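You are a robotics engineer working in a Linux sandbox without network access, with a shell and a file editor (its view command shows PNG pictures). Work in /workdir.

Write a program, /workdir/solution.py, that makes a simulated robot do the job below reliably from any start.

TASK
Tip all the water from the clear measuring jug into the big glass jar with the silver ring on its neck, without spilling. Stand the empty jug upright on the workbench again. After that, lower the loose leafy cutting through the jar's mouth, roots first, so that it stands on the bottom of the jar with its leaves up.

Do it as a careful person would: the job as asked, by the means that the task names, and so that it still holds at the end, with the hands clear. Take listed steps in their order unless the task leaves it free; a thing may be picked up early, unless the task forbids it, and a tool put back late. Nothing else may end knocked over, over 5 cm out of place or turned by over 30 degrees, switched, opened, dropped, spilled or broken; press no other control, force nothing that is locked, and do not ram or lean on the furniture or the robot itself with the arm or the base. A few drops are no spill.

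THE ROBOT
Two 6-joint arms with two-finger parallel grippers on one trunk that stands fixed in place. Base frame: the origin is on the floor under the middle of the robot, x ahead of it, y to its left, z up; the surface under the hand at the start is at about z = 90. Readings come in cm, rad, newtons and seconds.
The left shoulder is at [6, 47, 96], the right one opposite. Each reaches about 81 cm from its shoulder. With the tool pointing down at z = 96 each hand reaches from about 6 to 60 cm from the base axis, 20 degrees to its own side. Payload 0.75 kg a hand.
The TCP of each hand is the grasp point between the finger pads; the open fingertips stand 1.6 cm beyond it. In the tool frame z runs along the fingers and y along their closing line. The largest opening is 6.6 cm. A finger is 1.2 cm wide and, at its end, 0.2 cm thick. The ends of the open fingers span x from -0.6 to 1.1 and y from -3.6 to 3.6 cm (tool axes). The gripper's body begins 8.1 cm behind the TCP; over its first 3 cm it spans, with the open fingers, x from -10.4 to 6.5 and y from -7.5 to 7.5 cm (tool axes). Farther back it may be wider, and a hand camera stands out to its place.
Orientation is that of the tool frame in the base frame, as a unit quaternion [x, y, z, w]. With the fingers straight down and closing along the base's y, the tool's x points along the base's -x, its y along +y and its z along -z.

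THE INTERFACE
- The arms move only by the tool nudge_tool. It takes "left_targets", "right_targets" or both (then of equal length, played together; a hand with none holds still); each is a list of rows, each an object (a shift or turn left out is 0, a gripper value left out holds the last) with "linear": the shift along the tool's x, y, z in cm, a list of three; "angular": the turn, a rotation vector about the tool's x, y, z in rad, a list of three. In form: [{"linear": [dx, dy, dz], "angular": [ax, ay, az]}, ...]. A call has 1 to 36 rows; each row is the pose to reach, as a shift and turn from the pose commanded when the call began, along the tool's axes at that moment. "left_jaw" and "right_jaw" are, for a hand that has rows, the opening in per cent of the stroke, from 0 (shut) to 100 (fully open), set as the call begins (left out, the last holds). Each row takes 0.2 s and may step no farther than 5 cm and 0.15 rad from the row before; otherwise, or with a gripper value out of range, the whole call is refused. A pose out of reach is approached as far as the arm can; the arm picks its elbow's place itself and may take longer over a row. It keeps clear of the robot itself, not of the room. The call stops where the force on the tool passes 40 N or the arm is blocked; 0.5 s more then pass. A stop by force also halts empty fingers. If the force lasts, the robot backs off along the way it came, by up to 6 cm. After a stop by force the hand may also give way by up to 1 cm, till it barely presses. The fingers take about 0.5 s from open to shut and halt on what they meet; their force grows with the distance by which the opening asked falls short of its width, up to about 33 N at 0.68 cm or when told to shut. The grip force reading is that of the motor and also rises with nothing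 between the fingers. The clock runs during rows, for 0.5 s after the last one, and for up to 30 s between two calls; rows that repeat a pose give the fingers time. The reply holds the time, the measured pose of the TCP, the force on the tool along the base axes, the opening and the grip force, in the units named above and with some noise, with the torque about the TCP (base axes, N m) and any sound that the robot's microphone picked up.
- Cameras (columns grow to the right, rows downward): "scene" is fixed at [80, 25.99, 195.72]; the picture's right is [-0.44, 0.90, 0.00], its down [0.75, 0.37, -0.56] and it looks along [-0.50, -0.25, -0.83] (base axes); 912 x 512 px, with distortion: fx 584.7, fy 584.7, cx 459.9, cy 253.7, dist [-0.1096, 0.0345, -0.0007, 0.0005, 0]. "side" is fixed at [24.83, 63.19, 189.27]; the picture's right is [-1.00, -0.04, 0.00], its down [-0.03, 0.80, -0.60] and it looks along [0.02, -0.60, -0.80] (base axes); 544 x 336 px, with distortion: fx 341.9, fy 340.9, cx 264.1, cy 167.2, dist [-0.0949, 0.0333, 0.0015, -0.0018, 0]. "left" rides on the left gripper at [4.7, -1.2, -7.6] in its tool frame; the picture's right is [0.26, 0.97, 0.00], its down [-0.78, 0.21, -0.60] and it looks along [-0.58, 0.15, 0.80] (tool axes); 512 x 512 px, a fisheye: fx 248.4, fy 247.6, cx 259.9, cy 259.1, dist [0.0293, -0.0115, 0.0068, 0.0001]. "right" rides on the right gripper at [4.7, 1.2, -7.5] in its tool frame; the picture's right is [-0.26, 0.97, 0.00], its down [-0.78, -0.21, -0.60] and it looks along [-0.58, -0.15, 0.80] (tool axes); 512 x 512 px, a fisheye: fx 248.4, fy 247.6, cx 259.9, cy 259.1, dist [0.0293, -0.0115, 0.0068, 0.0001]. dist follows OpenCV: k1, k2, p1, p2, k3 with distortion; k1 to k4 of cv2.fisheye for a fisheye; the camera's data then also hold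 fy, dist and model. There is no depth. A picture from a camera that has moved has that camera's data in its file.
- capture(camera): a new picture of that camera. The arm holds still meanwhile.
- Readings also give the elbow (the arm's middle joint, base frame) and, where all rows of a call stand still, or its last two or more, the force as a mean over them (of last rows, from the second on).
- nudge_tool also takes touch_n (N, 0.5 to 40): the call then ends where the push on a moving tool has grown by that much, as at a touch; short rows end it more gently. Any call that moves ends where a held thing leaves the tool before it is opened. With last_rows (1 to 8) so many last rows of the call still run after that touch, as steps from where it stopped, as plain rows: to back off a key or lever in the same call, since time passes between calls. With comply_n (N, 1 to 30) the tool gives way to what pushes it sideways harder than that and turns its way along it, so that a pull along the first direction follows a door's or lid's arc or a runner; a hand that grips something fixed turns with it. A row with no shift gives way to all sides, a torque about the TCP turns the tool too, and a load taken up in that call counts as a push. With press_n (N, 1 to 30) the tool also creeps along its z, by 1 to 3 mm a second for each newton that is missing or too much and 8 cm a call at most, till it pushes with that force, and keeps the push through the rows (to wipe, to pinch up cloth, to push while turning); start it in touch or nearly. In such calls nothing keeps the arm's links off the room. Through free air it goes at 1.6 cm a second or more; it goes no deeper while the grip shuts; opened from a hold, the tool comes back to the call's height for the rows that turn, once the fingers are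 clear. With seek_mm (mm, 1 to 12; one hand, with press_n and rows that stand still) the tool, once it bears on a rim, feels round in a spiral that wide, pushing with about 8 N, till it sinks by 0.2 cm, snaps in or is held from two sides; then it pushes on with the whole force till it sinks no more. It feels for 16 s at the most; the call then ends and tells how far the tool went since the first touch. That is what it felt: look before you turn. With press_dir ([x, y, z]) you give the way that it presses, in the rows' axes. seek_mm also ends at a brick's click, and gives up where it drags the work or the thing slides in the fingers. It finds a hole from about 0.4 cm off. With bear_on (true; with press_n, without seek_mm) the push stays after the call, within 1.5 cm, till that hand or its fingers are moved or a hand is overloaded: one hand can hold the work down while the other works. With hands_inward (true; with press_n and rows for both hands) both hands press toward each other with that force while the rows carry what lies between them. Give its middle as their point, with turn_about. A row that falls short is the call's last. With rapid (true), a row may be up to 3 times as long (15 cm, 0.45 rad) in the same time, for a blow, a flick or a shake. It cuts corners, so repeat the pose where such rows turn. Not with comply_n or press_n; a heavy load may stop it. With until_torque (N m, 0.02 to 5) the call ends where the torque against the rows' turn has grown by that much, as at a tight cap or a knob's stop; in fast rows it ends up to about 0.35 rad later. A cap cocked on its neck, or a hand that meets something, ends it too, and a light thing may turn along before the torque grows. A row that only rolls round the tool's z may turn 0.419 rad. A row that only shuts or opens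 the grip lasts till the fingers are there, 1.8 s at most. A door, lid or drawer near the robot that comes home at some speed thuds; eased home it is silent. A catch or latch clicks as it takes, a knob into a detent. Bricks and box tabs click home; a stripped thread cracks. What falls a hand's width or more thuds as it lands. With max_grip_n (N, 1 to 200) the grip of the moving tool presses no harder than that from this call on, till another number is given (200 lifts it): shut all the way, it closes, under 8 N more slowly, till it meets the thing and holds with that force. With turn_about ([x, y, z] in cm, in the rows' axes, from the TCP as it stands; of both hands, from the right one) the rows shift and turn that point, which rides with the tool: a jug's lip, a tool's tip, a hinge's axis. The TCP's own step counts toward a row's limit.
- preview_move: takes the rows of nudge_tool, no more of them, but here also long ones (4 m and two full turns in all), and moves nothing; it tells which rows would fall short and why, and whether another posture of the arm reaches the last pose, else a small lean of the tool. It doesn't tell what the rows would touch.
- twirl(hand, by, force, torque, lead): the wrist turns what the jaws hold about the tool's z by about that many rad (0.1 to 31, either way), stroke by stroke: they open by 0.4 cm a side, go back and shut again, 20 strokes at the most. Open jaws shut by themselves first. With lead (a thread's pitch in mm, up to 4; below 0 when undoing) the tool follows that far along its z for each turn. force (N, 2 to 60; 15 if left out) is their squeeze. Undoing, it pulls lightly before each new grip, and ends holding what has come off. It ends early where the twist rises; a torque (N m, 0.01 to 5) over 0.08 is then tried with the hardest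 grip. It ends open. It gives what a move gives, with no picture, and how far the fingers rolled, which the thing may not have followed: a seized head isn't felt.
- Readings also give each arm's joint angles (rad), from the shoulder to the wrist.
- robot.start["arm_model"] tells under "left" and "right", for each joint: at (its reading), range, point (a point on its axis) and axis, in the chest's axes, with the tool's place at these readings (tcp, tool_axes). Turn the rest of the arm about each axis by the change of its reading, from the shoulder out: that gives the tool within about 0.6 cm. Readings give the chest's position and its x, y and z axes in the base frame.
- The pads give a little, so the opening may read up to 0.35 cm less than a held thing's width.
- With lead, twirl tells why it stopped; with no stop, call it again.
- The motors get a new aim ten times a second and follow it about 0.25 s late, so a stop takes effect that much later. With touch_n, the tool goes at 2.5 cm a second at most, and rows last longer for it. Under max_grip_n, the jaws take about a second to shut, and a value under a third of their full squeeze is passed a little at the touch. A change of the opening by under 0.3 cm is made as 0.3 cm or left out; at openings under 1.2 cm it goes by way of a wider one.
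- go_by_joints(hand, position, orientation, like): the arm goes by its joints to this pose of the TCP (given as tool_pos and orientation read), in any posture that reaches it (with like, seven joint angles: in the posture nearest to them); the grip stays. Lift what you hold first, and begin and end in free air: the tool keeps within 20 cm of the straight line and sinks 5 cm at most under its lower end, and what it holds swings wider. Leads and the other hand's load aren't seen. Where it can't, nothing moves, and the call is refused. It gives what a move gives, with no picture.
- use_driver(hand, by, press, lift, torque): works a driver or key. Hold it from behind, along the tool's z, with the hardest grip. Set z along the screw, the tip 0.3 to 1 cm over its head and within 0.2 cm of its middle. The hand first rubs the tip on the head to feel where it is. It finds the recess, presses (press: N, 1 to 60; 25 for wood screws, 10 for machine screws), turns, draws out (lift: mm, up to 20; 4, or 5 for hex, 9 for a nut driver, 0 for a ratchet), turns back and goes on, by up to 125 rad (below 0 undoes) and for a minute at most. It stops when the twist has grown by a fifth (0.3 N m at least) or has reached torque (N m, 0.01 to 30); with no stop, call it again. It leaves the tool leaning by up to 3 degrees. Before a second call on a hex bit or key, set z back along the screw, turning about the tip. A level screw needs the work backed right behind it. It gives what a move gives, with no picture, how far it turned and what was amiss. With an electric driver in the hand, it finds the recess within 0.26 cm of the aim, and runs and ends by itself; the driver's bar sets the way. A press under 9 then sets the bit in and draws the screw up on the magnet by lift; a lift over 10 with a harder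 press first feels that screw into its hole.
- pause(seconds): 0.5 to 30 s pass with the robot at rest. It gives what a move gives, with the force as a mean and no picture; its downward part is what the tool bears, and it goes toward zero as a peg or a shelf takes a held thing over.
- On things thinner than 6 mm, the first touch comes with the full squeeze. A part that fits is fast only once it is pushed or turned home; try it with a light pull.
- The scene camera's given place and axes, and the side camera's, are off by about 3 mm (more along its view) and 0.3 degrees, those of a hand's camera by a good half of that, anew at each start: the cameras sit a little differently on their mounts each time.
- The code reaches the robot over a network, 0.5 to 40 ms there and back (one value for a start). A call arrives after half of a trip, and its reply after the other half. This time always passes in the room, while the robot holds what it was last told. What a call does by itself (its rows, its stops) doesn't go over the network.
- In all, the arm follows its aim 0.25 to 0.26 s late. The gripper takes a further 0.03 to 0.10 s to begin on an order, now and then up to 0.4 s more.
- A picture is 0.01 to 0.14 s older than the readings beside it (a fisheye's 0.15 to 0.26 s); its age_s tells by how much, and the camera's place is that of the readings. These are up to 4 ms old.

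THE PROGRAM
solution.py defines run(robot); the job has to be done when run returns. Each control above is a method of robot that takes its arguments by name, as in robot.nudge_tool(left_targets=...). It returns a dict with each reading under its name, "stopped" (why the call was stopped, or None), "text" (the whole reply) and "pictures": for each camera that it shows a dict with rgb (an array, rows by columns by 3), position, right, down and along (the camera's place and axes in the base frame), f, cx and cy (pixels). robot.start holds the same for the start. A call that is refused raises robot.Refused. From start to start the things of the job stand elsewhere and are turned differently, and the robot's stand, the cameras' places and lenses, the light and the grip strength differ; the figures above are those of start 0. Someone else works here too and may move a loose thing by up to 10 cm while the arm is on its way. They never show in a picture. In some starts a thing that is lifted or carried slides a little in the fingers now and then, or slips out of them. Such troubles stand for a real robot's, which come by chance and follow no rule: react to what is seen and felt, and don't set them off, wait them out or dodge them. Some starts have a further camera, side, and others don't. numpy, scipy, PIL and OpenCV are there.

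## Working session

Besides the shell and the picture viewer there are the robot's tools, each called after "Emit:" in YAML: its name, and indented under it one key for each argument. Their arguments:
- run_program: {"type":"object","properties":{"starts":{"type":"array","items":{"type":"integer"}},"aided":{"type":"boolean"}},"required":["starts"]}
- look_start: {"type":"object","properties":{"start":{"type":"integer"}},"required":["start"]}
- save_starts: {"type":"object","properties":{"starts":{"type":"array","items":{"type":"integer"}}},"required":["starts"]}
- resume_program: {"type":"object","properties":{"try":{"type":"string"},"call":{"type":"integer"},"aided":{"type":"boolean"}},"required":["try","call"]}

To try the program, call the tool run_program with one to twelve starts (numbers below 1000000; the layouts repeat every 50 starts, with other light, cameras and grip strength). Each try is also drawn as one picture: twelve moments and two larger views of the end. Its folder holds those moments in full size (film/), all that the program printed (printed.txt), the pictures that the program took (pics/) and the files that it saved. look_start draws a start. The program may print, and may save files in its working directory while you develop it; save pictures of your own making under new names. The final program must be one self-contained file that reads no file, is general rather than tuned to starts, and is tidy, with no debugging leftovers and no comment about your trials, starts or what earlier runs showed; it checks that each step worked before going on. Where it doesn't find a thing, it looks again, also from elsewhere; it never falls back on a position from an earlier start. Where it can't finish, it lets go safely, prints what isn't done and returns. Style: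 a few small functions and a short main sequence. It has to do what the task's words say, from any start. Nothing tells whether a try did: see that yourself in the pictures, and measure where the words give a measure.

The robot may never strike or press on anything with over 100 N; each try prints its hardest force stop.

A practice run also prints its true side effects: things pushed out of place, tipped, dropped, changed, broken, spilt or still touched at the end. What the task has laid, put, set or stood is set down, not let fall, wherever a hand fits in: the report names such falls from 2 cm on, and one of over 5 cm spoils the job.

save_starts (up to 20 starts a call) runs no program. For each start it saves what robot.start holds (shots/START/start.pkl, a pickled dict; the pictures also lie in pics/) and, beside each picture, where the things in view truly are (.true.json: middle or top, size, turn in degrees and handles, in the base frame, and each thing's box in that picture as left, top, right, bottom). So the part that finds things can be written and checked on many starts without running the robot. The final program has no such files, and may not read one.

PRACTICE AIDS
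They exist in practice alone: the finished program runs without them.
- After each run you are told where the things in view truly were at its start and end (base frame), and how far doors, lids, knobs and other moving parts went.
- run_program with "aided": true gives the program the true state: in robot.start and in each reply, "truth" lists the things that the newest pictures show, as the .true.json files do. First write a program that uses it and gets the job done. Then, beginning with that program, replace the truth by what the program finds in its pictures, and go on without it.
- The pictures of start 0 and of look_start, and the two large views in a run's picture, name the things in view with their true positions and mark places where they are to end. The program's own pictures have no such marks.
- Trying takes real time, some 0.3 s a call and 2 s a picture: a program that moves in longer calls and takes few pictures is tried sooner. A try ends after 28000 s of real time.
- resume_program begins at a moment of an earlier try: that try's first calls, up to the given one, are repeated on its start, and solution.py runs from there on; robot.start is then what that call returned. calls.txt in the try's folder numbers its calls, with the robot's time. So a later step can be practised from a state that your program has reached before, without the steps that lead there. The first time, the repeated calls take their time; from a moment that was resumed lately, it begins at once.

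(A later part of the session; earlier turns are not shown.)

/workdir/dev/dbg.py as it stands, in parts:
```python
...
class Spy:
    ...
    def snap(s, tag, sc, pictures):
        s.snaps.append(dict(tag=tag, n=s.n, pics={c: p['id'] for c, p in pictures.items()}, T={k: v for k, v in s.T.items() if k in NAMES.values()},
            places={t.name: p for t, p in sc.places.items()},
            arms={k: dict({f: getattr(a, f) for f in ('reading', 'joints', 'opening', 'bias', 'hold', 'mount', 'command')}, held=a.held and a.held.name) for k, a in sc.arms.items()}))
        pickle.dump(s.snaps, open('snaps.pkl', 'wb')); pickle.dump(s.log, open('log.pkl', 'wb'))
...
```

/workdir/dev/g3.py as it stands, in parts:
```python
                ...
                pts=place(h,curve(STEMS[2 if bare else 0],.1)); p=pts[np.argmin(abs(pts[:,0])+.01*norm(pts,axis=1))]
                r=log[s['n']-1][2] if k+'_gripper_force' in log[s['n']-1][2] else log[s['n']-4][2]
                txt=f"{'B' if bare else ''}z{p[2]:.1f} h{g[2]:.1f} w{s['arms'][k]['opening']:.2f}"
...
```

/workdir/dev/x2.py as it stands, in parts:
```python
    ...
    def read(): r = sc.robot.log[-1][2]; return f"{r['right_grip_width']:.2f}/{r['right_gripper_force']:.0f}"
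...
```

Emit:
run_program:
  starts: [23,24,25,27,28,53,62,71]
  aided: true

```text
start 23: the program ran to its end; ended at 374 s after 245 calls; force stops 0; side effects: none; picture: runs/023_start23/film.png
truly, at the start (base frame, cm): measuring jug middle [36.9, 15.6, 97.2], turned 13.0 degrees; big mason jar middle [30.8, -0.5, 98.7], turned 4.0 degrees; workbench top top [58.5, -18.0, 90.0], turned -90.0 degrees; pothos cutting middle [33.9, -28.6, 103.9], turned 142.0 degrees; mason jar top [30.8, -0.5, 90.4], turned 4.0 degrees; bottle opener middle [35.5, 60.4, 90.6], turned -146.0 degrees; key ring middle [38.7, 62.5, 90.3], turned to -0.5 degrees (shut -5.0, open 150.0); pliers middle [51.4, -44.1, 90.8], turned -90.0 degrees; case clip middle [47.8, 62.1, 91.3], turned to -0.0 degrees (shut 0.0, open 90.0); 4 mm heat-shrink tube middle [50.8, 57.6, 90.7], turned -90.0 degrees; 4 mm heat-shrink tube middle [51.0, 58.1, 90.7], turned -90.0 degrees; 4 mm heat-shrink tube middle [51.0, 57.4, 90.4], turned -90.0 degrees; 4 mm heat-shrink tube middle [51.1, 58.5, 90.7], turned -90.0 degrees; 4 mm heat-shrink tube middle [51.0, 58.9, 90.7], turned -90.0 degrees; 4 mm heat-shrink tube middle [51.1, 59.3, 90.7], turned -90.0 degrees; 4 mm heat-shrink tube middle [51.0, 59.7, 90.7], turned -90.0 degrees
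truly, at the end (base frame, cm): measuring jug middle [37.3, 15.3, 97.2], turned 14.0 degrees; big mason jar middle [30.8, -0.5, 98.7], turned 4.0 degrees; workbench top top [58.5, -18.0, 90.0], turned -90.0 degrees; pothos cutting middle [35.1, 1.7, 104.3], turned -178.0 degrees; jar ring middle [30.8, -0.5, 106.6], turned 4.0 degrees; pliers middle [51.4, -44.1, 90.8], turned -90.0 degrees; second drone motor middle [51.7, -26.2, 91.9], turned to -0.0 degrees (shut 0.0, open 360.0)
truly, parts that move: key ring turns from -5 (shut) to 150 (open) degrees: -0.5 at the start, -0.5 to -0.5 on the way, -0.5 at the end; case clip turns from 0 (shut) to 90 (open) degrees: -0 at the start, -0 to -0 on the way, -0 at the end; second drone motor turns from 0 (shut) to 360 (open) degrees: -0 at the start, -0 to -0 on the way, -0 at the end; kitchen scale tare button slides from 0 (shut) to 2 (open) mm: -0 at the start, -0 to -0 on the way, -0 at the end; second drone motor turns from 0 (shut) to 360 (open) degrees: -0 at the start, -0 to -0 on the way, -0 at the end; second drone motor turns from 0 (shut) to 360 (open) degrees: -0 at the start, -0 to -0 on the way, -0 at the end; second drone motor turns from 0 (shut) to 360 (open) degrees: -0 at the start, -0 to -0 on the way, -0 at the end

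start 24: the program ran to its end; ended at 353 s after 244 calls; force stops 0; side effects: none; picture: runs/023_start24/film.png
truly, at the start (base frame, cm): measuring jug middle [33.0, 33.7, 97.2], turned 100.0 degrees; big mason jar middle [38.9, 7.6, 98.7], turned -4.0 degrees; workbench top top [63.5, -18.0, 90.0], turned -90.0 degrees; pothos cutting middle [36.9, -23.6, 103.9], turned -148.0 degrees; mason jar top [38.9, 7.6, 90.4], turned -4.0 degrees; bottle opener middle [40.5, 60.4, 90.6], turned -146.0 degrees; pliers middle [56.4, -44.1, 90.8], turned -90.0 degrees; case clip middle [52.8, 62.1, 91.3], turned to -0.0 degrees (shut 0.0, open 90.0); kitchen scale tare button middle [58.9, 31.5, 91.9], slid to -0.0 (shut 0.0, open 0.2); second drone motor middle [56.7, -26.2, 91.9], turned to -0.0 degrees (shut 0.0, open 360.0); sponge middle [63.0, -53.5, 91.6]; 9 mm heat-shrink tube middle [61.2, 57.9, 90.6], turned -90.0 degrees; 9 mm heat-shrink tube middle [61.1, 58.9, 90.6], turned -90.0 degrees; jar ring middle [38.9, 7.6, 106.6], turned -4.0 degrees; 9 mm heat-shrink tube middle [61.1, 59.9, 90.6], turned -90.0 degrees; 9 mm heat-shrink tube middle [61.2, 60.9, 90.6], turned -90.0 degrees
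truly, at the end (base frame, cm): measuring jug middle [32.9, 34.4, 97.2], turned 100.0 degrees; big mason jar middle [38.9, 7.6, 98.7], turned -4.0 degrees; workbench top top [63.5, -18.0, 90.0], turned -90.0 degrees; pothos cutting middle [39.1, 12.0, 104.3], turned -117.0 degrees; mason jar top [38.9, 7.6, 90.4], turned -4.0 degrees; jar ring middle [38.9, 7.6, 106.6], turned -4.0 degrees; bottle opener middle [40.5, 60.4, 90.6], turned -146.0 degrees
truly, parts that move: case clip turns from 0 (shut) to 90 (open) degrees: -0 at the start, -0 to -0 on the way, -0 at the end; kitchen scale tare button slides from 0 (shut) to 2 (open) mm: -0 at the start, -0 to -0 on the way, -0 at the end; second drone motor turns from 0 (shut) to 360 (open) degrees: -0 at the start, -0 to -0 on the way, -0 at the end; key ring turns from -5 (shut) to 150 (open) degrees: -0.5 at the start, -0.5 to -0.5 on the way, -0.5 at the end; second drone motor turns from 0 (shut) to 360 (open) degrees: -0 at the start, -0 to -0 on the way, -0 at the end; second drone motor turns from 0 (shut) to 360 (open) degrees: -0 at the start, -0 to -0 on the way, -0 at the end

start 25: the program ran to its end; ended at 401 s after 246 calls; force stops 0; side effects: none; picture: runs/023_start25/film.png
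truly, at the start (base frame, cm): measuring jug middle [37.6, 16.9, 97.2], turned 92.0 degrees; big mason jar middle [31.9, 0.2, 98.7], turned 176.0 degrees; workbench top top [58.5, -18.0, 90.0], turned -90.0 degrees; pothos cutting middle [28.8, -27.7, 103.9], turned 61.0 degrees; mason jar top [31.9, 0.2, 90.4], turned 176.0 degrees; bottle opener middle [35.5, 60.4, 90.6], turned -146.0 degrees; key ring middle [38.7, 62.5, 90.3], turned to -0.5 degrees (shut -5.0, open 150.0); pliers middle [51.4, -44.1, 90.8], turned -90.0 degrees; case clip middle [47.8, 62.1, 91.3], turned to -0.0 degrees (shut 0.0, open 90.0); kitchen scale tare button middle [53.9, 31.5, 91.9], slid to -0.0 (shut 0.0, open 0.2); sponge middle [58.0, -53.5, 91.6]; 9 mm heat-shrink tube middle [56.2, 57.9, 90.6], turned -90.0 degrees; 9 mm heat-shrink tube middle [56.1, 58.9, 90.6], turned -90.0 degrees; 9 mm heat-shrink tube middle [56.1, 59.9, 90.6], turned -90.0 degrees; second drone motor middle [51.7, -26.2, 91.9], turned to -0.0 degrees (shut 0.0, open 360.0); 9 mm heat-shrink tube middle [56.2, 60.9, 90.6], turned -90.0 degrees
truly, at the end (base frame, cm): measuring jug middle [37.6, 16.3, 97.2], turned 91.0 degrees; big mason jar middle [31.9, 0.2, 98.7], turned 176.0 degrees; workbench top top [58.5, -18.0, 90.0], turned -90.0 degrees; pothos cutting middle [34.4, -4.1, 104.3], turned 97.0 degrees; jar ring middle [31.9, 0.2, 106.6], turned 176.0 degrees; bottle opener middle [35.5, 60.4, 90.6], turned -146.0 degrees; pliers middle [51.4, -44.1, 90.8], turned -90.0 degrees
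truly, parts that move: key ring turns from -5 (shut) to 150 (open) degrees: -0.5 at the start, -0.5 to -0.5 on the way, -0.5 at the end; case clip turns from 0 (shut) to 90 (open) degrees: -0 at the start, -0 to -0 on the way, -0 at the end; kitchen scale tare button slides from 0 (shut) to 2 (open) mm: -0 at the start, -0 to -0 on the way, -0 at the end; second drone motor turns from 0 (shut) to 360 (open) degrees: -0 at the start, -0 to -0 on the way, -0 at the end; second drone motor turns from 0 (shut) to 360 (open) degrees: -0 at the start, -0 to -0 on the way, -0 at the end; second drone motor turns from 0 (shut) to 360 (open) degrees: -0 at the start, -0 to -0 on the way, -0 at the end

start 27: the program ran to its end; ended at 372 s after 246 calls; force stops 0; side effects: none; picture: runs/023_start27/film.png
truly, at the start (base frame, cm): measuring jug middle [38.3, 29.2, 97.2], turned -150.0 degrees; big mason jar middle [30.7, 1.3, 98.7], turned -4.0 degrees; workbench top top [58.5, -18.0, 90.0], turned -90.0 degrees; pothos cutting middle [40.3, -13.5, 103.9], turned 176.0 degrees; mason jar top [30.7, 1.3, 90.4], turned -4.0 degrees; bottle opener middle [35.5, 60.4, 90.6], turned -146.0 degrees; pliers middle [51.4, -44.1, 90.8], turned -90.0 degrees; case clip middle [47.8, 62.1, 91.3], turned to -0.0 degrees (shut 0.0, open 90.0); kitchen scale tare button middle [53.9, 31.5, 91.9], slid to -0.0 (shut 0.0, open 0.2); sponge middle [58.0, -53.5, 91.6]; 9 mm heat-shrink tube middle [56.2, 57.9, 90.6], turned -90.0 degrees; 9 mm heat-shrink tube middle [56.1, 58.9, 90.6], turned -90.0 degrees; second drone motor middle [51.7, -26.2, 91.9], turned to -0.0 degrees (shut 0.0, open 360.0); 9 mm heat-shrink tube middle [56.1, 59.9, 90.6], turned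 -90.0 degrees; 9 mm heat-shrink tube middle [56.2, 60.9, 90.6], turned -90.0 degrees; 9 mm heat-shrink tube middle [56.2, 61.9, 90.6], turned -90.0 degrees
truly, at the end (base frame, cm): measuring jug middle [38.7, 28.9, 97.2], turned -155.0 degrees; big mason jar middle [30.7, 1.3, 98.7], turned -4.0 degrees; workbench top top [58.5, -18.0, 90.0], turned -90.0 degrees; pothos cutting middle [33.3, 4.8, 104.3], turned -149.0 degrees; mason jar top [30.7, 1.3, 90.4], turned -4.0 degrees; jar ring middle [30.7, 1.3, 106.6], turned -4.0 degrees; pliers middle [51.4, -44.1, 90.8], turned -90.0 degrees; second drone motor middle [51.7, -26.2, 91.9], turned to -0.0 degrees (shut 0.0, open 360.0)
truly, parts that move: case clip turns from 0 (shut) to 90 (open) degrees: -0 at the start, -0 to -0 on the way, -0 at the end; kitchen scale tare button slides from 0 (shut) to 2 (open) mm: -0 at the start, -0 to -0 on the way, -0 at the end; second drone motor turns from 0 (shut) to 360 (open) degrees: -0 at the start, -0 to -0 on the way, -0 at the end; key ring turns from -5 (shut) to 150 (open) degrees: -0.5 at the start, -0.5 to -0.5 on the way, -0.5 at the end; second drone motor turns from 0 (shut) to 360 (open) degrees: -0 at the start, -0 to -0 on the way, -0 at the end; second drone motor turns from 0 (shut) to 360 (open) degrees: -0 at the start, -0 to -0 on the way, -0 at the end

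start 28: the program ran to its end; ended at 403 s after 271 calls; force stops 0; side effects: none; picture: runs/023_start28/film.png
truly, at the start (base frame, cm): measuring jug middle [36.7, 35.9, 97.2], turned -48.0 degrees; big mason jar middle [37.4, 4.8, 98.7], turned -125.0 degrees; workbench top top [58.5, -18.0, 90.0], turned -90.0 degrees; pothos cutting middle [38.0, -18.5, 103.9], turned 121.0 degrees; mason jar top [37.4, 4.8, 90.4], turned -125.0 degrees; bottle opener middle [35.5, 60.4, 90.6], turned -146.0 degrees; key ring middle [38.7, 62.5, 90.3], turned to -0.5 degrees (shut -5.0, open 150.0); pliers middle [51.4, -44.1, 90.8], turned -90.0 degrees; case clip middle [47.8, 62.1, 91.3], turned to -0.0 degrees (shut 0.0, open 90.0); kitchen scale tare button middle [53.9, 31.5, 91.9], slid to -0.0 (shut 0.0, open 0.2); sponge middle [58.0, -53.5, 91.6]; 9 mm heat-shrink tube middle [56.2, 57.9, 90.6], turned -90.0 degrees; 9 mm heat-shrink tube middle [56.1, 58.9, 90.6], turned -90.0 degrees; second drone motor middle [51.7, -26.2, 91.9], turned to -0.0 degrees (shut 0.0, open 360.0); 9 mm heat-shrink tube middle [56.1, 59.9, 90.6], turned -90.0 degrees; 9 mm heat-shrink tube middle [56.2, 60.9, 90.6], turned -90.0 degrees
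truly, at the end (base frame, cm): measuring jug middle [36.6, 35.5, 97.2], turned -48.0 degrees; big mason jar middle [37.4, 4.8, 98.7], turned -125.0 degrees; workbench top top [58.5, -18.0, 90.0], turned -90.0 degrees; pothos cutting middle [42.0, 2.3, 104.4], turned 128.0 degrees; jar ring middle [37.4, 4.8, 106.6], turned -125.0 degrees; bottle opener middle [35.5, 60.4, 90.6], turned -146.0 degrees; pliers middle [51.4, -44.1, 90.8], turned -90.0 degrees; second drone motor middle [51.7, -26.2, 91.9], turned to -0.0 degrees (shut 0.0, open 360.0)
truly, parts that move: key ring turns from -5 (shut) to 150 (open) degrees: -0.5 at the start, -0.5 to -0.5 on the way, -0.5 at the end; case clip turns from 0 (shut) to 90 (open) degrees: -0 at the start, -0 to -0 on the way, -0 at the end; kitchen scale tare button slides from 0 (shut) to 2 (open) mm: -0 at the start, -0 to -0 on the way, -0 at the end; second drone motor turns from 0 (shut) to 360 (open) degrees: -0 at the start, -0 to -0 on the way, -0 at the end; second drone motor turns from 0 (shut) to 360 (open) degrees: -0 at the start, -0 to -0 on the way, -0 at the end; second drone motor turns from 0 (shut) to 360 (open) degrees: -0 at the start, -0 to -0 on the way, -0 at the end; second drone motor turns from 0 (shut) to 360 (open) degrees: -0 at the start, -0 to -0 on the way, -0 at the end

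start 53: the program ran to its end; ended at 371 s after 246 calls; force stops 0; side effects: none; picture: runs/023_start53/film.png
truly, at the start (base frame, cm): measuring jug middle [30.6, 19.7, 97.2], turned -82.0 degrees; big mason jar middle [40.7, -2.7, 98.7], turned -111.0 degrees; workbench top top [58.5, -23.0, 90.0], turned -90.0 degrees; pothos cutting middle [33.5, -18.7, 103.9], turned -19.0 degrees; mason jar top [40.7, -2.7, 90.4], turned -111.0 degrees; bottle opener middle [35.5, 55.4, 90.6], turned -146.0 degrees; key ring middle [38.7, 57.5, 90.3], turned to -0.5 degrees (shut -5.0, open 150.0); case clip middle [47.8, 57.1, 91.3], turned to -0.0 degrees (shut 0.0, open 90.0); pliers middle [51.4, -49.1, 90.8], turned -90.0 degrees; 4 mm heat-shrink tube middle [50.8, 52.6, 90.7], turned -90.0 degrees; 4 mm heat-shrink tube middle [51.0, 53.1, 90.7], turned -90.0 degrees; 4 mm heat-shrink tube middle [51.1, 53.5, 90.7], turned -90.0 degrees; 4 mm heat-shrink tube middle [51.0, 53.9, 90.7], turned -90.0 degrees; 4 mm heat-shrink tube middle [51.1, 54.3, 90.7], turned -90.0 degrees; 4 mm heat-shrink tube middle [51.0, 54.7, 90.7], turned -90.0 degrees; 4 mm heat-shrink tube middle [50.9, 55.1, 90.7], turned -89.0 degrees
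truly, at the end (base frame, cm): measuring jug middle [31.0, 19.7, 97.2], turned -84.0 degrees; big mason jar middle [40.7, -2.7, 98.7], turned -111.0 degrees; workbench top top [58.5, -23.0, 90.0], turned -90.0 degrees; pothos cutting middle [35.9, -1.4, 104.3], turned -41.0 degrees; mason jar top [40.7, -2.7, 90.4], turned -111.0 degrees; bottle opener middle [35.5, 55.4, 90.6], turned -146.0 degrees; key ring middle [38.7, 57.5, 90.3], turned to -0.5 degrees (shut -5.0, open 150.0); jar ring middle [40.7, -2.7, 106.6], turned -111.0 degrees; second drone motor middle [51.7, -31.2, 91.9], turned to -0.0 degrees (shut 0.0, open 360.0)
truly, parts that move: key ring turns from -5 (shut) to 150 (open) degrees: -0.5 at the start, -0.5 to -0.5 on the way, -0.5 at the end; case clip turns from 0 (shut) to 90 (open) degrees: -0 at the start, -0 to -0 on the way, -0 at the end; second drone motor turns from 0 (shut) to 360 (open) degrees: -0 at the start, -0 to -0 on the way, -0 at the end; kitchen scale tare button slides from 0 (shut) to 2 (open) mm: -0 at the start, -0 to -0 on the way, -0 at the end; second drone motor turns from 0 (shut) to 360 (open) degrees: -0 at the start, -0 to -0 on the way, -0 at the end; second drone motor turns from 0 (shut) to 360 (open) degrees: -0 at the start, -0 to -0 on the way, -0 at the end; second drone motor turns from 0 (shut) to 360 (open) degrees: -0 at the start, -0 to -0 on the way, -0 at the end; second drone motor turns from 0 (shut) to 360 (open) degrees: -0 at the start, -0 to -0 on the way, -0 at the end

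start 62: the program ran to its end; ended at 366 s after 244 calls; force stops 0; side effects: none; picture: runs/023_start62/film.png
truly, at the start (base frame, cm): measuring jug middle [42.5, 22.6, 97.2], turned 180.0 degrees; big mason jar middle [44.3, -1.6, 98.7], turned 67.0 degrees; workbench top top [63.5, -23.0, 90.0], turned -90.0 degrees; pothos cutting middle [35.8, -22.3, 103.9], turned -53.0 degrees; mason jar top [44.3, -1.6, 90.4], turned 67.0 degrees; bottle opener middle [40.5, 55.4, 90.6], turned -146.0 degrees; key ring middle [43.7, 57.5, 90.3], turned to -0.5 degrees (shut -5.0, open 150.0); case clip middle [52.8, 57.1, 91.3], turned to -0.0 degrees (shut 0.0, open 90.0); pliers middle [56.4, -49.1, 90.8], turned -90.0 degrees; second drone motor middle [56.7, -31.2, 91.9], turned to -0.0 degrees (shut 0.0, open 360.0); 9 mm heat-shrink tube middle [61.2, 52.9, 90.6], turned -90.0 degrees; 9 mm heat-shrink tube middle [61.1, 53.9, 90.6], turned -90.0 degrees; 9 mm heat-shrink tube middle [61.1, 54.9, 90.6], turned -90.0 degrees; 9 mm heat-shrink tube middle [61.2, 55.9, 90.6], turned -90.0 degrees; 9 mm heat-shrink tube middle [61.2, 56.9, 90.6], turned -90.0 degrees; 9 mm heat-shrink tube middle [61.2, 57.9, 90.6], turned -90.0 degrees
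truly, at the end (base frame, cm): measuring jug middle [43.0, 23.4, 97.2], turned 177.0 degrees; big mason jar middle [44.3, -1.6, 98.7], turned 67.0 degrees; workbench top top [63.5, -23.0, 90.0], turned -90.0 degrees; pothos cutting middle [42.1, 2.4, 104.3], turned -88.0 degrees; mason jar top [44.3, -1.6, 90.4], turned 67.0 degrees; bottle opener middle [40.5, 55.4, 90.6], turned -146.0 degrees
truly, parts that move: key ring turns from -5 (shut) to 150 (open) degrees: -0.5 at the start, -0.5 to -0.5 on the way, -0.5 at the end; case clip turns from 0 (shut) to 90 (open) degrees: -0 at the start, -0 to -0 on the way, -0 at the end; second drone motor turns from 0 (shut) to 360 (open) degrees: -0 at the start, -0 to -0 on the way, -0 at the end; kitchen scale tare button slides from 0 (shut) to 2 (open) mm: -0 at the start, -0 to -0 on the way, -0 at the end; second drone motor turns from 0 (shut) to 360 (open) degrees: -0 at the start, -0 to -0 on the way, -0 at the end; second drone motor turns from 0 (shut) to 360 (open) degrees: -0 at the start, -0 to -0 on the way, -0 at the end; second drone motor turns from 0 (shut) to 360 (open) degrees: -0 at the start, -0 to -0 on the way, -0 at the end; second drone motor turns from 0 (shut) to 360 (open) degrees: -0 at the start, -0 to -0 on the way, -0 at the end

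start 71: the program ran to its end; ended at 438 s after 295 calls; force stops 0; side effects: none; picture: runs/023_start71/film.png
truly, at the start (base frame, cm): measuring jug middle [29.0, 28.0, 97.2], turned 115.0 degrees; big mason jar middle [36.5, 5.7, 98.7], turned -115.0 degrees; workbench top top [58.5, -18.0, 90.0], turned -90.0 degrees; pothos cutting middle [29.7, -21.0, 103.9], turned 66.0 degrees; mason jar top [36.5, 5.7, 90.4], turned -115.0 degrees; bottle opener middle [35.5, 60.4, 90.6], turned -146.0 degrees; key ring middle [38.7, 62.5, 90.3], turned to -0.5 degrees (shut -5.0, open 150.0); pliers middle [51.4, -44.1, 90.8], turned -90.0 degrees; case clip middle [47.8, 62.1, 91.3], turned to -0.0 degrees (shut 0.0, open 90.0); 4 mm heat-shrink tube middle [50.8, 57.6, 90.7], turned -90.0 degrees; 4 mm heat-shrink tube middle [51.0, 58.1, 90.7], turned -90.0 degrees; 4 mm heat-shrink tube middle [51.0, 57.4, 90.4], turned -90.0 degrees; 4 mm heat-shrink tube middle [51.1, 58.5, 90.7], turned -90.0 degrees; 4 mm heat-shrink tube middle [51.0, 58.9, 90.7], turned -90.0 degrees; 4 mm heat-shrink tube middle [51.1, 59.3, 90.7], turned -90.0 degrees; 4 mm heat-shrink tube middle [51.0, 59.7, 90.7], turned -90.0 degrees
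truly, at the end (base frame, cm): measuring jug middle [28.9, 27.6, 97.2], turned 113.0 degrees; big mason jar middle [36.5, 5.7, 98.7], turned -115.0 degrees; workbench top top [58.5, -18.0, 90.0], turned -90.0 degrees; pothos cutting middle [39.0, 1.3, 104.3], turned 95.0 degrees; mason jar top [36.5, 5.7, 90.4], turned -115.0 degrees; jar ring middle [36.5, 5.7, 106.6], turned -115.0 degrees; bottle opener middle [35.5, 60.4, 90.6], turned -146.0 degrees; pliers middle [51.4, -44.1, 90.8], turned -90.0 degrees
truly, parts that move: key ring turns from -5 (shut) to 150 (open) degrees: -0.5 at the start, -0.5 to -0.5 on the way, -0.5 at the end; case clip turns from 0 (shut) to 90 (open) degrees: -0 at the start, -0 to -0 on the way, -0 at the end; second drone motor turns from 0 (shut) to 360 (open) degrees: -0 at the start, -0 to -0 on the way, -0 at the end; kitchen scale tare button slides from 0 (shut) to 2 (open) mm: -0 at the start, -0 to -0 on the way, -0 at the end; second drone motor turns from 0 (shut) to 360 (open) degrees: -0 at the start, -0 to -0 on the way, -0 at the end; second drone motor turns from 0 (shut) to 360 (open) degrees: -0 at the start, -0 to -0 on the way, -0 at the end
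```

```bash
cd /workdir && python dev/lg.py 023 8 | cut -c1-220
```

```text
023_start23 end 245 t 374.4 real 830 [([37
  plans jug0.57left,[9.5,0.6,9.23],40,45 jug0.96left,[9.51,0.75,9.2],41,41 cutting0.83right,[0.71,-05,21.21],12,-179 cutting0.95right,[0.52,-0.38,21.31],13,-180
  pour 46:1.7/3.6 59:0.9/3.0 69:0.7/2.5 79:0.5/2.6 102:1.0/2.1 maxerr 0.3 | plant 1.0/19.9 0.2/18.9 0.6/18.5 0.2/16.6 0.1/13.6 0.1/7.3
   release jug est z -0.27 true -0.09999999999999432 tilt 0 Fz [3.7, 4.7, 4.4, 4.1, 2.1, 4.9, 6.6, 7.6, 7.0, 10.3]
   release cutting est z 0.33 true 0.5999999999999943 tilt 0 Fz [3.2, 5.3, -3.2, 2.5, 0.2, 3.2, 4.4, 4.9, 5.6]
   !! moved 234 pothos cutting [35.0, 1.8, 104.6] -178.0 -> [35.1, 1.7, 104.3] -178.0 tilt 0
023_start24 end 244 t 353.0 real 787 [([32
  plans jug0.68left,[9.5,0.6,9.7],20,85 jug0.72left,[9.64,0.44,9.15],21,89 cutting0.2right,[0.85,-0.26,21.03],2,-127 cutting0.42right,[0.51,-0.18,20.67],2,-119
  pour 47:1.6/4.7 58:0.9/3.9 71:0.9/3.3 81:0.9/3.1 101:0.9/3.0 maxerr 0.4 | plant 1.2/20.5 0.3/18.5 0.2/18.4 0.1/16.5 0.2/13.5 0.3/7.5
   release jug est z -0.42 true -0.09999999999999432 tilt 1 Fz [-1.0, -8.0, -7.2, 6.0, 1.5, 5.1, 3.1, 5.4, 6.9, 5.1, 8.9, 15.4]
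   release cutting est z 0.17 true 0.29999999999999716 tilt 1 Fz [4.2, 4.1, -4.0, 0.6, 4.7, 3.4, 5.5, 5.9, 5.6]
023_start25 end 246 t 401.4 real 845 [([37
  plans jug0.86left,[9.5,0.6,9.7],10,76 jug0.96left,[9.59,-02,10.26],9,69 cutting0.53right,[-0.43,0.29,21.21],12,111 cutting0.95right,[-0.41,01,21.16],11,99
  pour 45:1.7/4.3 57:0.8/3.6 70:1.0/2.6 70:1.0/2.6 82:0.7/2.8 82:0.7/2.8 102:0.7/2.7 maxerr 0.5 | plant 0.4/19.9 0.1/18.3 0.2/18.2 0.1/16.4 0.3/13.4 0.3/6.8
   release jug est z 0.05 true -0.20000000000000284 tilt 2 Fz [3.2, 0.7, 6.0, -4.1, 6.0, 5.3, 4.9, 4.0, 6.1, 9.1]
   !! moved 125 measuring jug [37.6, 16.6, 97.4] 91.0 -> [37.6, 16.3, 97.2] 91.0 tilt 0
   release cutting est z 0.78 true 0.29999999999999716 tilt 0 Fz [5.6, -3.0, 4.5, 6.0, 3.8, 5.7, 5.1, 4.6, 6.0, 9.9, 10.2]
023_start27 end 246 t 371.7 real 811 [([38
  plans jug0.58left,[9.5,-0.6,9.44],35,-151 jug0.41left,[9.85,-0.16,9.38],27,-150 cutting0.8right,[0.89,-0.52,21.21],12,-143 cutting0.95right,[0.67,-0.65,21.09],13,-149
  pour 46:1.8/3.9 57:0.9/3.5 70:0.9/2.7 83:1.3/1.9 101:0.8/2.3 maxerr 0.4 | plant 0.5/20.3 0.1/19.2 0.0/18.2 0.4/16.5 0.4/13.5 1.0/6.7
   release jug est z 0.11 true -0.09999999999999432 tilt 1 Fz [5.9, 1.4, -2.7, -4.6, 5.0, 1.9, 2.9, 3.6, 8.4, 9.8]
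   release cutting est z 0.68 true 0.29999999999999716 tilt 0 Fz [5.8, -3.9, 0.5, 5.9, 5.4, 3.0, 5.5, 6.9, 8.6, 9.1]
023_start28 end 271 t 403.3 real 860 [([36
  plans jug0.77left,[9.5,-0.6,9.44],35,-144 jug0.9left,[9.39,-0.36,9.34],35,-136 cutting0.29left,[0.85,-0.26,21.03],2,130 cutting0.78left,[0.85,-0.6,21.01],3,129
  pour 47:1.7/4.0 58:0.6/3.4 70:0.7/2.3 82:0.7/2.2 102:1.0/2.2 102:1.0/2.2 maxerr 0.7 | plant 0.2/20.5 0.2/19.2 0.0/18.2 0.0/17.3 0.6/20.4 0.1/19.1 0.3/17.8 0.3/16.5 0.2/13.5 0.7/7.9
   release jug est z -0.12 true -0.09999999999999432 tilt 1 Fz [-12.2, -8.1, -4.6, -6.1, 4.8, 4.7, 4.9, 4.8, 5.2, 8.0]
   release cutting est z 0.41 true 0.29999999999999716 tilt 0 Fz [6.3, 6.9, 6.4, 6.3, 6.1, 6.8, 8.8, 7.9, 7.7, 12.0]
   !! moved 261 pothos cutting [41.5, 2.3, 104.3] 124.0 -> [43.7, 1.5, 107.4] 123.0 tilt 7
   !! moved 262 pothos cutting [43.7, 1.5, 107.4] 123.0 -> [41.5, 1.9, 104.7] 132.0 tilt 5
   !! moved 263 pothos cutting [41.5, 1.9, 104.7] 132.0 -> [42.0, 2.3, 104.4] 128.0 tilt 1
023_start53 end 246 t 370.6 real 760 [([31
  plans jug0.42left,[9.5,-0.6,9.65],30,-154 jug0.57left,[9.63,05,9.58],31,-152 cutting0.37right,[0.51,-1.43,21.03],2,-49 cutting0.97right,[0.17,-1.33,20.78],5,-41
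  pour 45:2.2/3.5 57:1.2/3.9 70:1.0/2.6 83:1.2/2.6 102:1.0/2.0 maxerr 0.8 | plant 0.1/20.1 0.3/18.6 0.0/18.4 0.2/16.5 0.3/13.4 0.7/7.5
   release jug est z -0.26 true -0.20000000000000284 tilt 2 Fz [-0.2, 1.2, 4.8, 4.5, 4.7, 1.4, 2.0, 7.2, 6.5, 9.2]
   !! moved 127 measuring jug [30.9, 19.4, 97.4] -84.0 -> [31.0, 19.7, 97.2] -84.0 tilt 0
   release cutting est z 0.54 true 0.4000000000000057 tilt 0 Fz [3.2, 4.5, -1.7, 1.6, 5.7, 4.7, 2.3, 5.0, 7.0, 8.4]
023_start62 end 244 t 366.2 real 798 [([43
  plans jug0.54left,[9.5,-0.6,9.7],5,-173 jug0.59left,[9.49,0.16,9.72],7,-172 cutting0.38right,[0.83,-1.03,21.03],2,-84 cutting0.97right,[0.52,-0.89,20.77],3,-88
  pour 45:1.6/4.4 57:1.0/3.3 70:0.9/2.5 80:1.0/2.7 100:0.7/2.4 maxerr 0.7 | plant 0.4/20.1 0.2/18.4 0.1/18.2 0.1/16.1 0.3/13.5 0.9/6.7
   release jug est z 0.06 true -0.5999999999999943 tilt 5 Fz [-0.7, 5.2, 1.2, 0.6, 1.8, 4.3, 3.6, 4.9, 6.8, 8.9]
   !! moved 127 measuring jug [42.5, 23.1, 97.5] 179.0 -> [43.1, 23.3, 97.3] 178.0 tilt 0
   release cutting est z 0.82 true 0.29999999999999716 tilt 1 Fz [6.2, -3.0, 1.5, 4.9, 5.0, 5.8, 6.2, 5.5, 8.1, 8.5, 8.7, 8.6, 16.4]
   !! moved 235 pothos cutting [42.2, 2.6, 104.3] -87.0 -> [41.8, 2.8, 104.2] -87.0 tilt 2
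   !! moved 236 pothos cutting [41.8, 2.8, 104.2] -87.0 -> [42.1, 2.4, 104.3] -88.0 tilt 0
023_start71 end 295 t 437.7 real 846 [([28
  plans jug0.9left,[9.5,0.6,9.7],15,84 jug0.95left,[9.63,0.45,9.78],20,78 cutting0.44left,[0.32,0.27,21.21],12,75 cutting0.55left,[0.42,03,21.67],13,83 cutting0.99left,[0.47,0.18,22.24],13,93 cutting0.99left,[0.46,0.13,2
  pour 55:0.5/3.7 70:1.0/2.5 82:0.9/2.4 101:0.6/2.3 maxerr 0.5 | plant 0.9/20.0 0.4/18.9 0.4/18.3 0.4/16.2 0.2/13.2 0.2/6.6
   release jug est z -0.24 true -0.09999999999999432 tilt 1 Fz [3.9, 1.4, -2.7, 5.3, 6.5, 5.3, 5.6, 4.7, 7.6, 13.6]
   release cutting est z 0.15 true 0.29999999999999716 tilt 0 Fz [5.6, -3.9, 5.7, 2.1, 5.3, 5.1, 5.4, 6.0, 5.8, 6.5]
```

View /workdir/runs/023_start28/film.png

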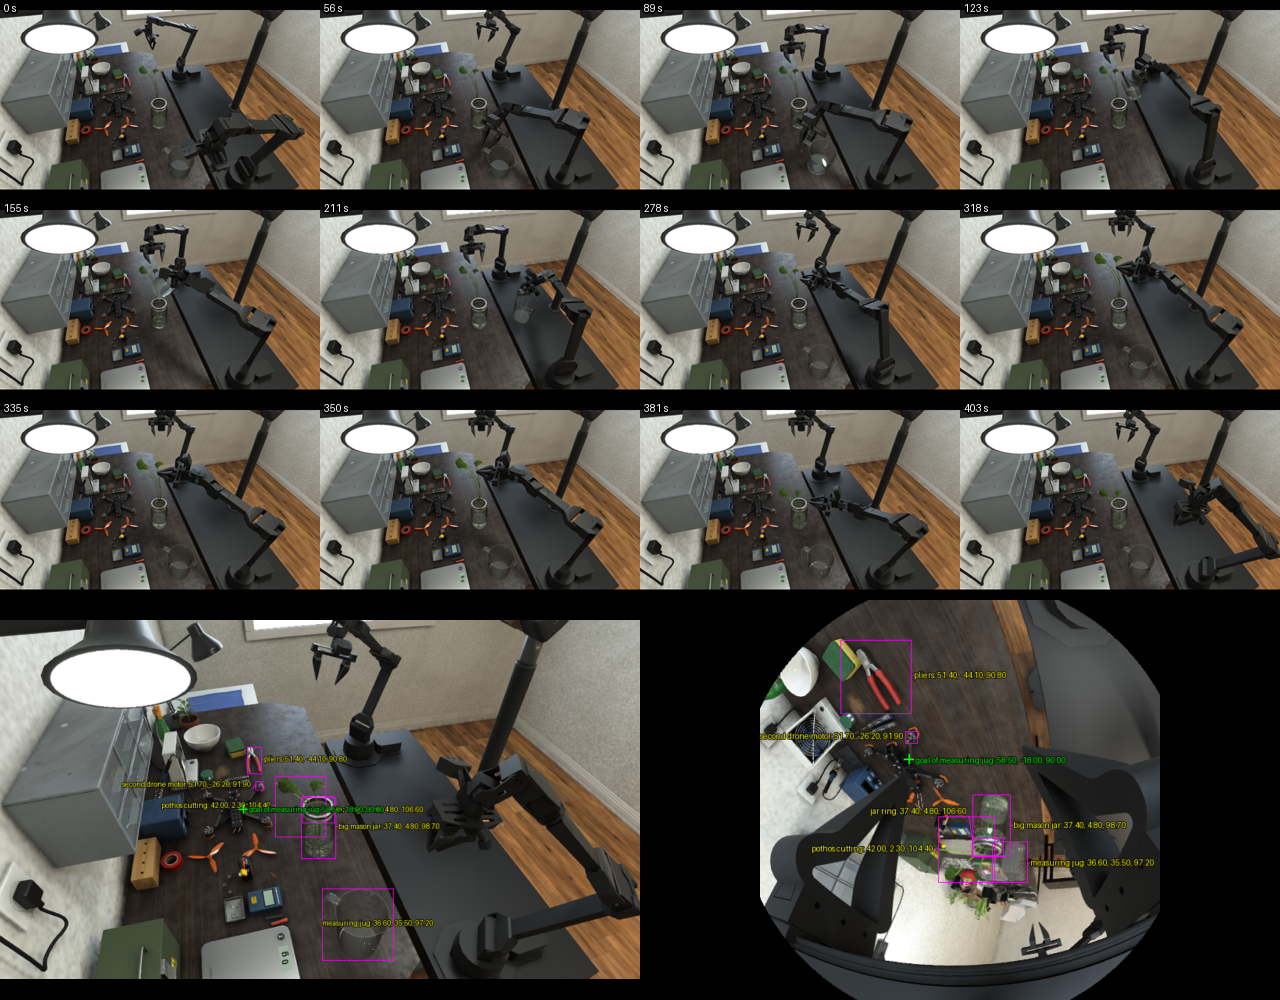

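```bash
cd /workdir && tail -12 runs/023_start28/log.txt | cut -c1-260; cat > /tmp/a.py <<'EOF'
exec(open('/workdir/dev/snap.py').read())
log=pickle.load(open('/workdir/runs/023_start28/log.pkl','rb'))
for i in range(248,266):
    k,a,r=log[i]
    print(i+1,k,{x:(len(y) if 'targets' in x else y) for x,y in a.items()},r.get('left_tool_pos'),r.get('left_grip_width'),r.get('left_ft_force'))
EOF
python /tmp/a.py; ls runs/023_start28/pics | tail -20; ls runs/023_start28/film
```

```text
32 n227 t344 plant jar/s:0.94*1.0 jar/r:0.73*1.0 cut/s:0.88*1.0 cut/l:1.00*0.4 cut/r:0.93*1.0 ev 3.8 | tilt 1 true [ 0.01  0.07 19.08] err [ 0.   -0.11 -0.24] was [-0.03 -0.18 -0.14] rot [ 0.  1. -0.] w 0.12 b [-0.  -1.2 -0.4  4.5  1.5  1.8]
33 n234 t350 plant jar/s:0.98*1.0 jar/r:0.84*1.0 cut/s:0.88*1.0 cut/l:1.00*0.4 cut/r:0.94*1.0 ev 3.8 | tilt 0 true [ 0.05 -0.33 17.8 ] err [-0.03 -0.08 -0.14] was [ 0.02  0.07 -0.11] rot [ 0.  0. -0.] w 0.12 b [ 0.  -1.2 -0.4  4.1  1.6  1.5]
34 n240 t354 plant jar/s:1.00*1.0 jar/r:0.91*1.0 cut/s:0.87*1.0 cut/l:1.00*0.4 cut/r:0.94*1.0 ev 3.8 | tilt 1 true [-0.22  0.15 16.48] err [ 0.11 -0.09 -0.19] was [ 0.12 -0.07 -0.16] rot [-0.  1. -1.] w 0.12 b [ 0.1 -1.2 -0.4  4.   1.7  1.7]
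35 n245 t357 plant jar/s:1.00*1.0 jar/r:0.93*1.0 cut/s:0.86*1.0 cut/l:0.99*0.4 cut/r:0.99*1.0 ev 3.9 | tilt 0 true [-0.12  0.2  13.5 ] err [ 0.06 -0.16 -0.13] was [ 0.14  0.1  -0.08] rot [ 0.  1. -1.] w 0.12 b [ 0.2 -1.1 -0.4  4.3  1.9  0.9]
36 n250 t362 plant jar/s:1.00*1.0 jar/r:0.91*1.0 cut/s:0.67*1.0 cut/l:1.00*0.4 cut/r:0.85*1.0 ev 3.3 | tilt 1 true [-0.32  0.58  7.93] err [ 0.08  0.01 -0.18] was [ 0.21 -0.33  0.1 ] rot [ 0.  0. -1.] w 0.12 b [ 0.5 -1.  -0.3  3.9  2.8  1.2]
  release cutting est z 0.41 true 0.29999999999999716 tilt 0 Fz [6.3, 6.9, 6.4, 6.3, 6.1, 6.8, 8.8, 7.9, 7.7, 12.0]
  !! moved 261 pothos cutting [41.5, 2.3, 104.3] 124.0 -> [43.7, 1.5, 107.4] 123.0 tilt 7
  !! moved 262 pothos cutting [43.7, 1.5, 107.4] 123.0 -> [41.5, 1.9, 104.7] 132.0 tilt 5
  !! moved 263 pothos cutting [41.5, 1.9, 104.7] 132.0 -> [42.0, 2.3, 104.4] 128.0 tilt 1
37 n267 t381 plant jar/s:1.00*1.0 jar/l:0.01*0.8 jar/r:0.98*1.0 cut/s:0.54*1.0 cut/l:0.75*0.6 cut/r:0.78*1.0 ev 3.0 | err [-0.26  0.16 -0.31 -0.42] jar [ 0.02 -0.24] b [ 0.6 -1.  -0.3  3.3  3.3  2. ] [ 0.   0.1 -0.1 -0.2 -0.7  2.1]
37 n267 t381 plant jar/s:1.00*1.0 jar/l:0.01*0.8 jar/r:0.98*1.0 cut/s:0.53*1.0 cut/l:0.75*0.6 cut/r:0.78*1.0 ev 3.0 | err [-0.24  0.11 -0.31 -0.83] jar [ 0.03 -0.23] b [ 0.6 -1.  -0.3  3.3  3.3  2.1] [-0.   0.  -0.1 -0.4 -0.6  2.2]
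end 271 t 403.3 real 860 [([36.6, 35.5, 97.2], -48.0, 0), ([37.4, 4.8, 98.7], -125.0, 0), ([42.0, 2.3, 104.4], 128.0, 1)]
249 capture {'camera': 'left'} None None None
250 capture {'camera': 'right'} None None None
251 nudge_tool {'left_targets': 8} [38.36, 6.51, 113.09] 0.12 [1.3, -0.7, 6.9]
252 nudge_tool {'left_targets': 3} [38.34, 6.74, 112.73] 0.12 [2.3, -0.9, 6.4]
253 nudge_tool {'left_targets': 3} [38.19, 6.69, 112.45] 0.12 [0.9, -1.3, 6.3]
254 nudge_tool {'left_targets': 3} [38.06, 6.45, 111.87] 0.12 [1.9, -0.7, 6.1]
255 nudge_tool {'left_targets': 3} [37.99, 6.52, 111.69] 0.12 [-0.2, -1.7, 6.8]
256 nudge_tool {'left_targets': 3} [38.11, 6.61, 111.66] 0.12 [-0.7, 2.1, 8.8]
257 nudge_tool {'left_targets': 3} [38.14, 6.66, 111.65] 0.12 [-2.9, 8.8, 7.9]
258 nudge_tool {'left_targets': 3} [38.2, 6.63, 111.64] 0.12 [-4.5, 7.7, 7.7]
259 nudge_tool {'left_targets': 3} [38.26, 6.53, 111.64] 0.12 [-1.7, -1.0, 12.0]
260 nudge_tool {'left_targets': 6, 'left_jaw': 31.81818181818182} [38.36, 6.37, 109.98] 2.13 [0.0, -1.6, 4.6]
261 nudge_tool {'left_targets': 4} [37.19, 6.81, 109.92] 2.13 [7.3, -14.3, -2.6]
262 nudge_tool {'left_targets': 4} [35.2, 8.34, 112.14] 2.13 [6.2, -13.6, -1.5]
263 nudge_tool {'left_targets': 5} [32.23, 9.96, 111.98] 2.13 [6.5, -13.4, -1.0]
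264 pause {'seconds': 0.5} [32.21, 9.98, 111.99] 2.13 [5.0, -13.3, -2.2]
265 capture {'camera': 'scene'} None None None
266 capture {'camera': 'left'} None None None
261_right.json
261_right.png
264_scene.json
264_scene.png
265_left.json
265_left.png
266_right.json
266_right.png
269_scene.json
269_scene.png
270_left.json
270_left.png
271_right.json
271_right.png
287_scene.json
287_scene.png
288_left.json
288_left.png
289_right.json
289_right.png
00_0s.png
01_56s.png
02_89s.png
03_123s.png
04_155s.png
05_211s.png
06_278s.png
07_318s.png
08_335s.png
09_350s.png
10_381s.png
11_403s.png
```

```bash
cd /workdir && grep -n "stand_jug\|release" runs/023_start62/log.txt | cut -c1-250; grep -n " pour " runs/023_start62/log.txt | cut -c1-250; cat > /tmp/a.py <<'EOF'
exec(open('/workdir/dev/snap.py').read())
for run in sorted(_g.glob('/workdir/runs/02[23]_*')):
    log=pickle.load(open(run+'/log.pkl','rb'))
    for i,(k,a,r) in enumerate(log):
        for s in 'left','right':
            if k=='nudge_tool' and a.get(s+'_jaw',0)>5 and log[i-1][0]=='nudge_tool' and log[i-1][2][s+'_gripper_force']>10 and i+3<len(log):
                zs=[log[j][2][s+'_tool_pos'][2] for j in range(i-8,i+4) if log[j][0]=='nudge_tool']
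                print(run[-11:],s[0],'w',log[i-1][2][s+'_grip_width'],'dz',np.diff(zs)[:-4],'open',np.subtract(r[s+'_tool_pos'],log[i-1][2][s+'_tool_pos']),'back',np.diff(zs)[-3:])
EOF
python /tmp/a.py
```

```text
24:16 n118 t212 stand_jug>put_back jar/s:1.00*1.0 jar/l:0.27*0.7 jar/r:1.00*1.0 jug/s:0.90*0.5 jug/l:0.76*0.2 jug/r:0.74*1.0 ev 1.7 | tilt 3 true [ 6.2  25.96 16.34] err [ 0.07 -1.04 -0.88] was [ 0.53 -1.74  0.91] rot [-5. -4. -2.] w 0.5 b [ 1.  -0.5
25:  release jug est z 0.06 true -0.5999999999999943 tilt 5 Fz [-0.7, 5.2, 1.2, 0.6, 1.8, 4.3, 3.6, 4.9, 6.8, 8.9]
27:17 n137 t244 stand_jug jar/s:1.00*1.0 jar/l:0.98*1.0 jar/r:0.66*1.0 jug/s:0.94*0.7 jug/l:0.70*0.8 jug/r:0.76*1.0 ev 2.9 | err [ 0.04  0.17  0.05 -0.96] jar [ 0.11 -0.31] b [-0.7  0.3 -0.5 -3.  -1.2  1.6] [-0.4 -0.3 -0.   2.2 -3.2 -1.5]
46:  release cutting est z 0.82 true 0.29999999999999716 tilt 1 Fz [6.2, -3.0, 1.5, 4.9, 5.0, 5.8, 6.2, 5.5, 8.1, 8.5, 8.7, 8.6, 16.4]
16:9 n62 t126 pour jar/s:1.00*1.0 jar/r:1.00*1.0 jug/s:0.87*0.8 jug/l:0.79*0.2 jug/r:0.82*0.8 ev 1.9 | tilt 22 true [-5.75 -0.93 19.8 ] err [-0.46  0.45 -0.43] was [-0.28 -0.49  0.  ] rot [ 0. -1.  3.] w 0.83 b [ 1.9 -0.3  0.2 -2.1  7.   2.3]
17:10 n69 t133 pour jar/s:0.99*1.0 jar/l:0.20*0.3 jar/r:1.00*1.0 jug/s:0.68*0.8 jug/l:0.83*0.2 jug/r:0.76*0.9 ev 1.7 | tilt 33 true [-2.77 -0.71 22.71] err [-0.49  0.85 -0.09] was [-1.13  0.19 -0.66] rot [ 2. -0.  2.] w 0.83 b [ 1.2 -0.   0.1 -4.5  5
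18:11 n76 t140 pour jar/s:1.00*1.0 jar/l:-0.05*0.4 jar/r:0.93*1.0 jug/s:0.62*0.7 jug/l:0.73*0.2 jug/r:0.77*0.9 ev 1.7 | tilt 45 true [-1.   -1.25 21.75] err [-0.27  0.57  0.06] was [-0.68  0.98 -0.27] rot [ 3. -1.  0.] w 0.83 b [ 0.6 -0.   0.3 -2.8  
19:12 n83 t149 pour jar/s:1.00*1.0 jar/l:0.94*0.3 jar/r:0.98*1.0 jug/s:0.61*0.6 jug/l:0.87*0.2 jug/r:0.68*0.8 ev 1.1 | tilt 57 true [-0.46 -0.86 20.71] err [-0.2   0.3   0.09] was [-0.48  0.67 -0.2 ] rot [ 1. -1.  0.] w 0.83 b [ 0.2  0.1  0.1 -2.5  0
20:13 n90 t158 pour jar/s:0.98*0.7 jar/l:0.02*0.2 jar/r:0.94*1.0 jug/s:0.73*0.5 jug/l:0.79*0.2 jug/r:0.59*0.8 ev 1.2 | tilt 70 true [-0.83 -0.44 19.88] err [-0.05  0.37 -0.29] was [-0.2   0.56  0.12] rot [ 1. -1.  2.] w 0.83 b [ 0.   0.4  0.2 -1.2  0
21:14 n97 t168 pour jar/s:1.00*0.4 jar/l:0.00*0.2 jar/r:0.89*1.0 jug/s:0.81*0.6 jug/l:0.74*0.2 jug/r:0.46*0.9 ev 1.0 | tilt 80 true [-0.83 -0.54 20.13] err [-0.21 -0.18 -0.25] was [-0.45  0.22 -0.36] rot [ 0. -2. -0.] w 0.82 b [-0.1  0.4  0.2 -1.4 -0
22:15 n106 t182 pour jar/l:0.81*0.3 jar/r:0.88*1.0 ev 2.0 | err [-0.32 -0.07 -0.    0.45] jar [-0.32 -0.07] b [-0.1  0.2  0.2 -0.5 -0.6 -0.5] [ 0.6  0.4 -0.2 -1.4  1.3 -0.8]
23:15 n106 t182 pour jar/l:0.00*0.2 jar/r:0.88*1.0 jug/s:0.88*0.4 jug/l:0.87*0.2 jug/r:0.58*0.9 ev 1.1 | tilt 100 true [-0.68 -0.2  19.82] err [ 0.03  0.69 -0.02] was [ 0.14 -0.04  0.05] rot [ 1. -0.  2.] w 0.61 b [-0.1  0.3  0.1 -1.2 -1.7  0.4]
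/022_start0 r w 0.12 dz [ 0.16  1.83 -0.07 -1.77] open [-0.03  0.13 -0.09] back [0.56 0.85 1.3 ]
/022_start0 l w 0.0 dz [-0.06 -0.5  -0.28 -0.27 -0.24 -0.02  0.  ] open [ 0.11 -0.03 -0.86] back [-0.5   2.29  0.75]
022_start10 r w 0.0 dz [-0.43 -0.19 -0.52 -0.36 -0.38 -0.33 -0.4 ] open [ 0.01  0.   -0.06] back [-1.94  1.95  0.57]
022_start13 r w 0.0 dz [-0.62 -0.09 -0.52 -0.33 -0.33 -0.3   0.  ] open [-0.08 -0.09 -0.74] back [-1.53  2.71  0.32]
022_start19 l w 0.0 dz [-0.96 -0.22 -0.23 -0.46 -0.27 -0.45] open [ 0.01  0.   -0.08] back [-1.62  2.03  0.29]
022_start20 r w 0.0 dz [-0.38 -0.5  -0.39 -0.42 -0.47 -0.33 -0.27] open [ 0.15 -0.07 -0.27] back [-1.65  2.4   0.35]
022_start26 r w 0.0 dz [-0.28 -0.31 -0.47 -0.33 -0.46 -0.47 -0.27] open [-0.06  0.08 -0.25] back [-1.83  2.53  0.46]
/022_start7 r w 0.14 dz [ 0.31 -0.53 -0.35 -0.46 -0.32 -0.17 -0.02] open [-0.02  0.04 -0.67] back [-1.38  2.53  0.33]
/022_start9 r w 0.13 dz [-0.28  0.04  1.17  1.1  -1.17] open [-0.06  0.21 -0.62] back [1.01 1.35 1.83]
/022_start9 l w 0.0 dz [-0.3   0.01 -0.33 -0.5  -0.36 -0.23 -0.27] open [-0.02  0.    0.02] back [-0.91  2.34  1.57]
023_start23 l w 0.63 dz [-0.45 -0.54 -0.22 -0.2  -0.07 -0.07 -0.03] open [-0.44  0.04 -0.91] back [-0.12  2.67  1.42]
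023_start23 r w 0.0 dz [-1.02  0.06 -0.44 -0.26 -0.53 -0.22 -0.47] open [-0.01 -0.01 -0.04] back [-1.29  2.23  0.68]
023_start24 l w 0.83 dz [-0.17 -0.33 -0.44 -0.36 -0.13 -0.03 -0.03] open [-0.12 -0.13 -0.76] back [0.89 1.08 1.01]
023_start24 r w 0.14 dz [-1.04 -0.22 -0.04 -0.34 -0.25 -0.48 -0.48] open [ 0.02  0.   -0.04] back [-1.81  2.15  0.64]
023_start25 l w 0.88 dz [-0.57 -0.38 -0.31 -0.14] open [-0.01  0.01  0.  ] back [-0.74  1.28  0.62]
023_start25 r w 0.16 dz [-0.56 -0.23 -0.35 -0.41 -0.02  0.   -0.02] open [ 0.01  0.02 -0.06] back [-1.87  1.86  1.58]
023_start27 l w 0.57 dz [ 0.29  0.18 -0.14 -0.45 -0.37 -0.32 -0.04] open [0.   0.   0.01] back [-0.44  1.85  1.27]
023_start27 r w 0.0 dz [-0.06 -0.26 -0.48 -0.2  -0.14 -0.2   0.  ] open [ 0.03  0.03 -0.98] back [-0.51  2.4   0.89]
023_start28 l w 0.87 dz [-0.53 -0.36 -0.26 -0.21] open [-0.11 -0.03 -0.22] back [0.44 1.37 2.48]
023_start28 l w 0.12 dz [-0.28 -0.58 -0.18 -0.03 -0.01 -0.01  0.  ] open [ 0.1  -0.16 -1.66] back [-0.06  2.22 -0.16]
023_start53 l w 0.8 dz [-0.41 -0.63 -0.44 -0.02 -0.07 -0.1 ] open [-0.26  0.21 -0.52] back [0.16 1.32 2.51]
023_start53 r w 0.14 dz [-0.31 -0.11 -0.6  -0.33 -0.23 -0.08  0.  ] open [-0.15  0.14 -0.78] back [-1.05  2.12  0.42]
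023_start62 l w 0.5 dz [ 0.32  0.   -0.26 -0.49 -0.35 -0.03 -0.07] open [-0.02  0.   -0.45] back [-0.1   0.77  1.04]
023_start62 r w 0.0 dz [-0.12 -0.03 -0.01  0.   -0.01 -0.01  0.01] open [ 0.08  0.27 -2.22] back [0.11 2.6  0.41]
023_start71 l w 0.62 dz [-0.37 -0.4  -0.36 -0.3  -0.09] open [-0.01  0.    0.01] back [-0.14  1.19  1.08]
023_start71 l w 0.16 dz [-0.44 -0.22 -0.41 -0.39 -0.42 -0.43 -0.23] open [-0.02 -0.01 -0.02] back [-1.28  2.17  0.91]
```

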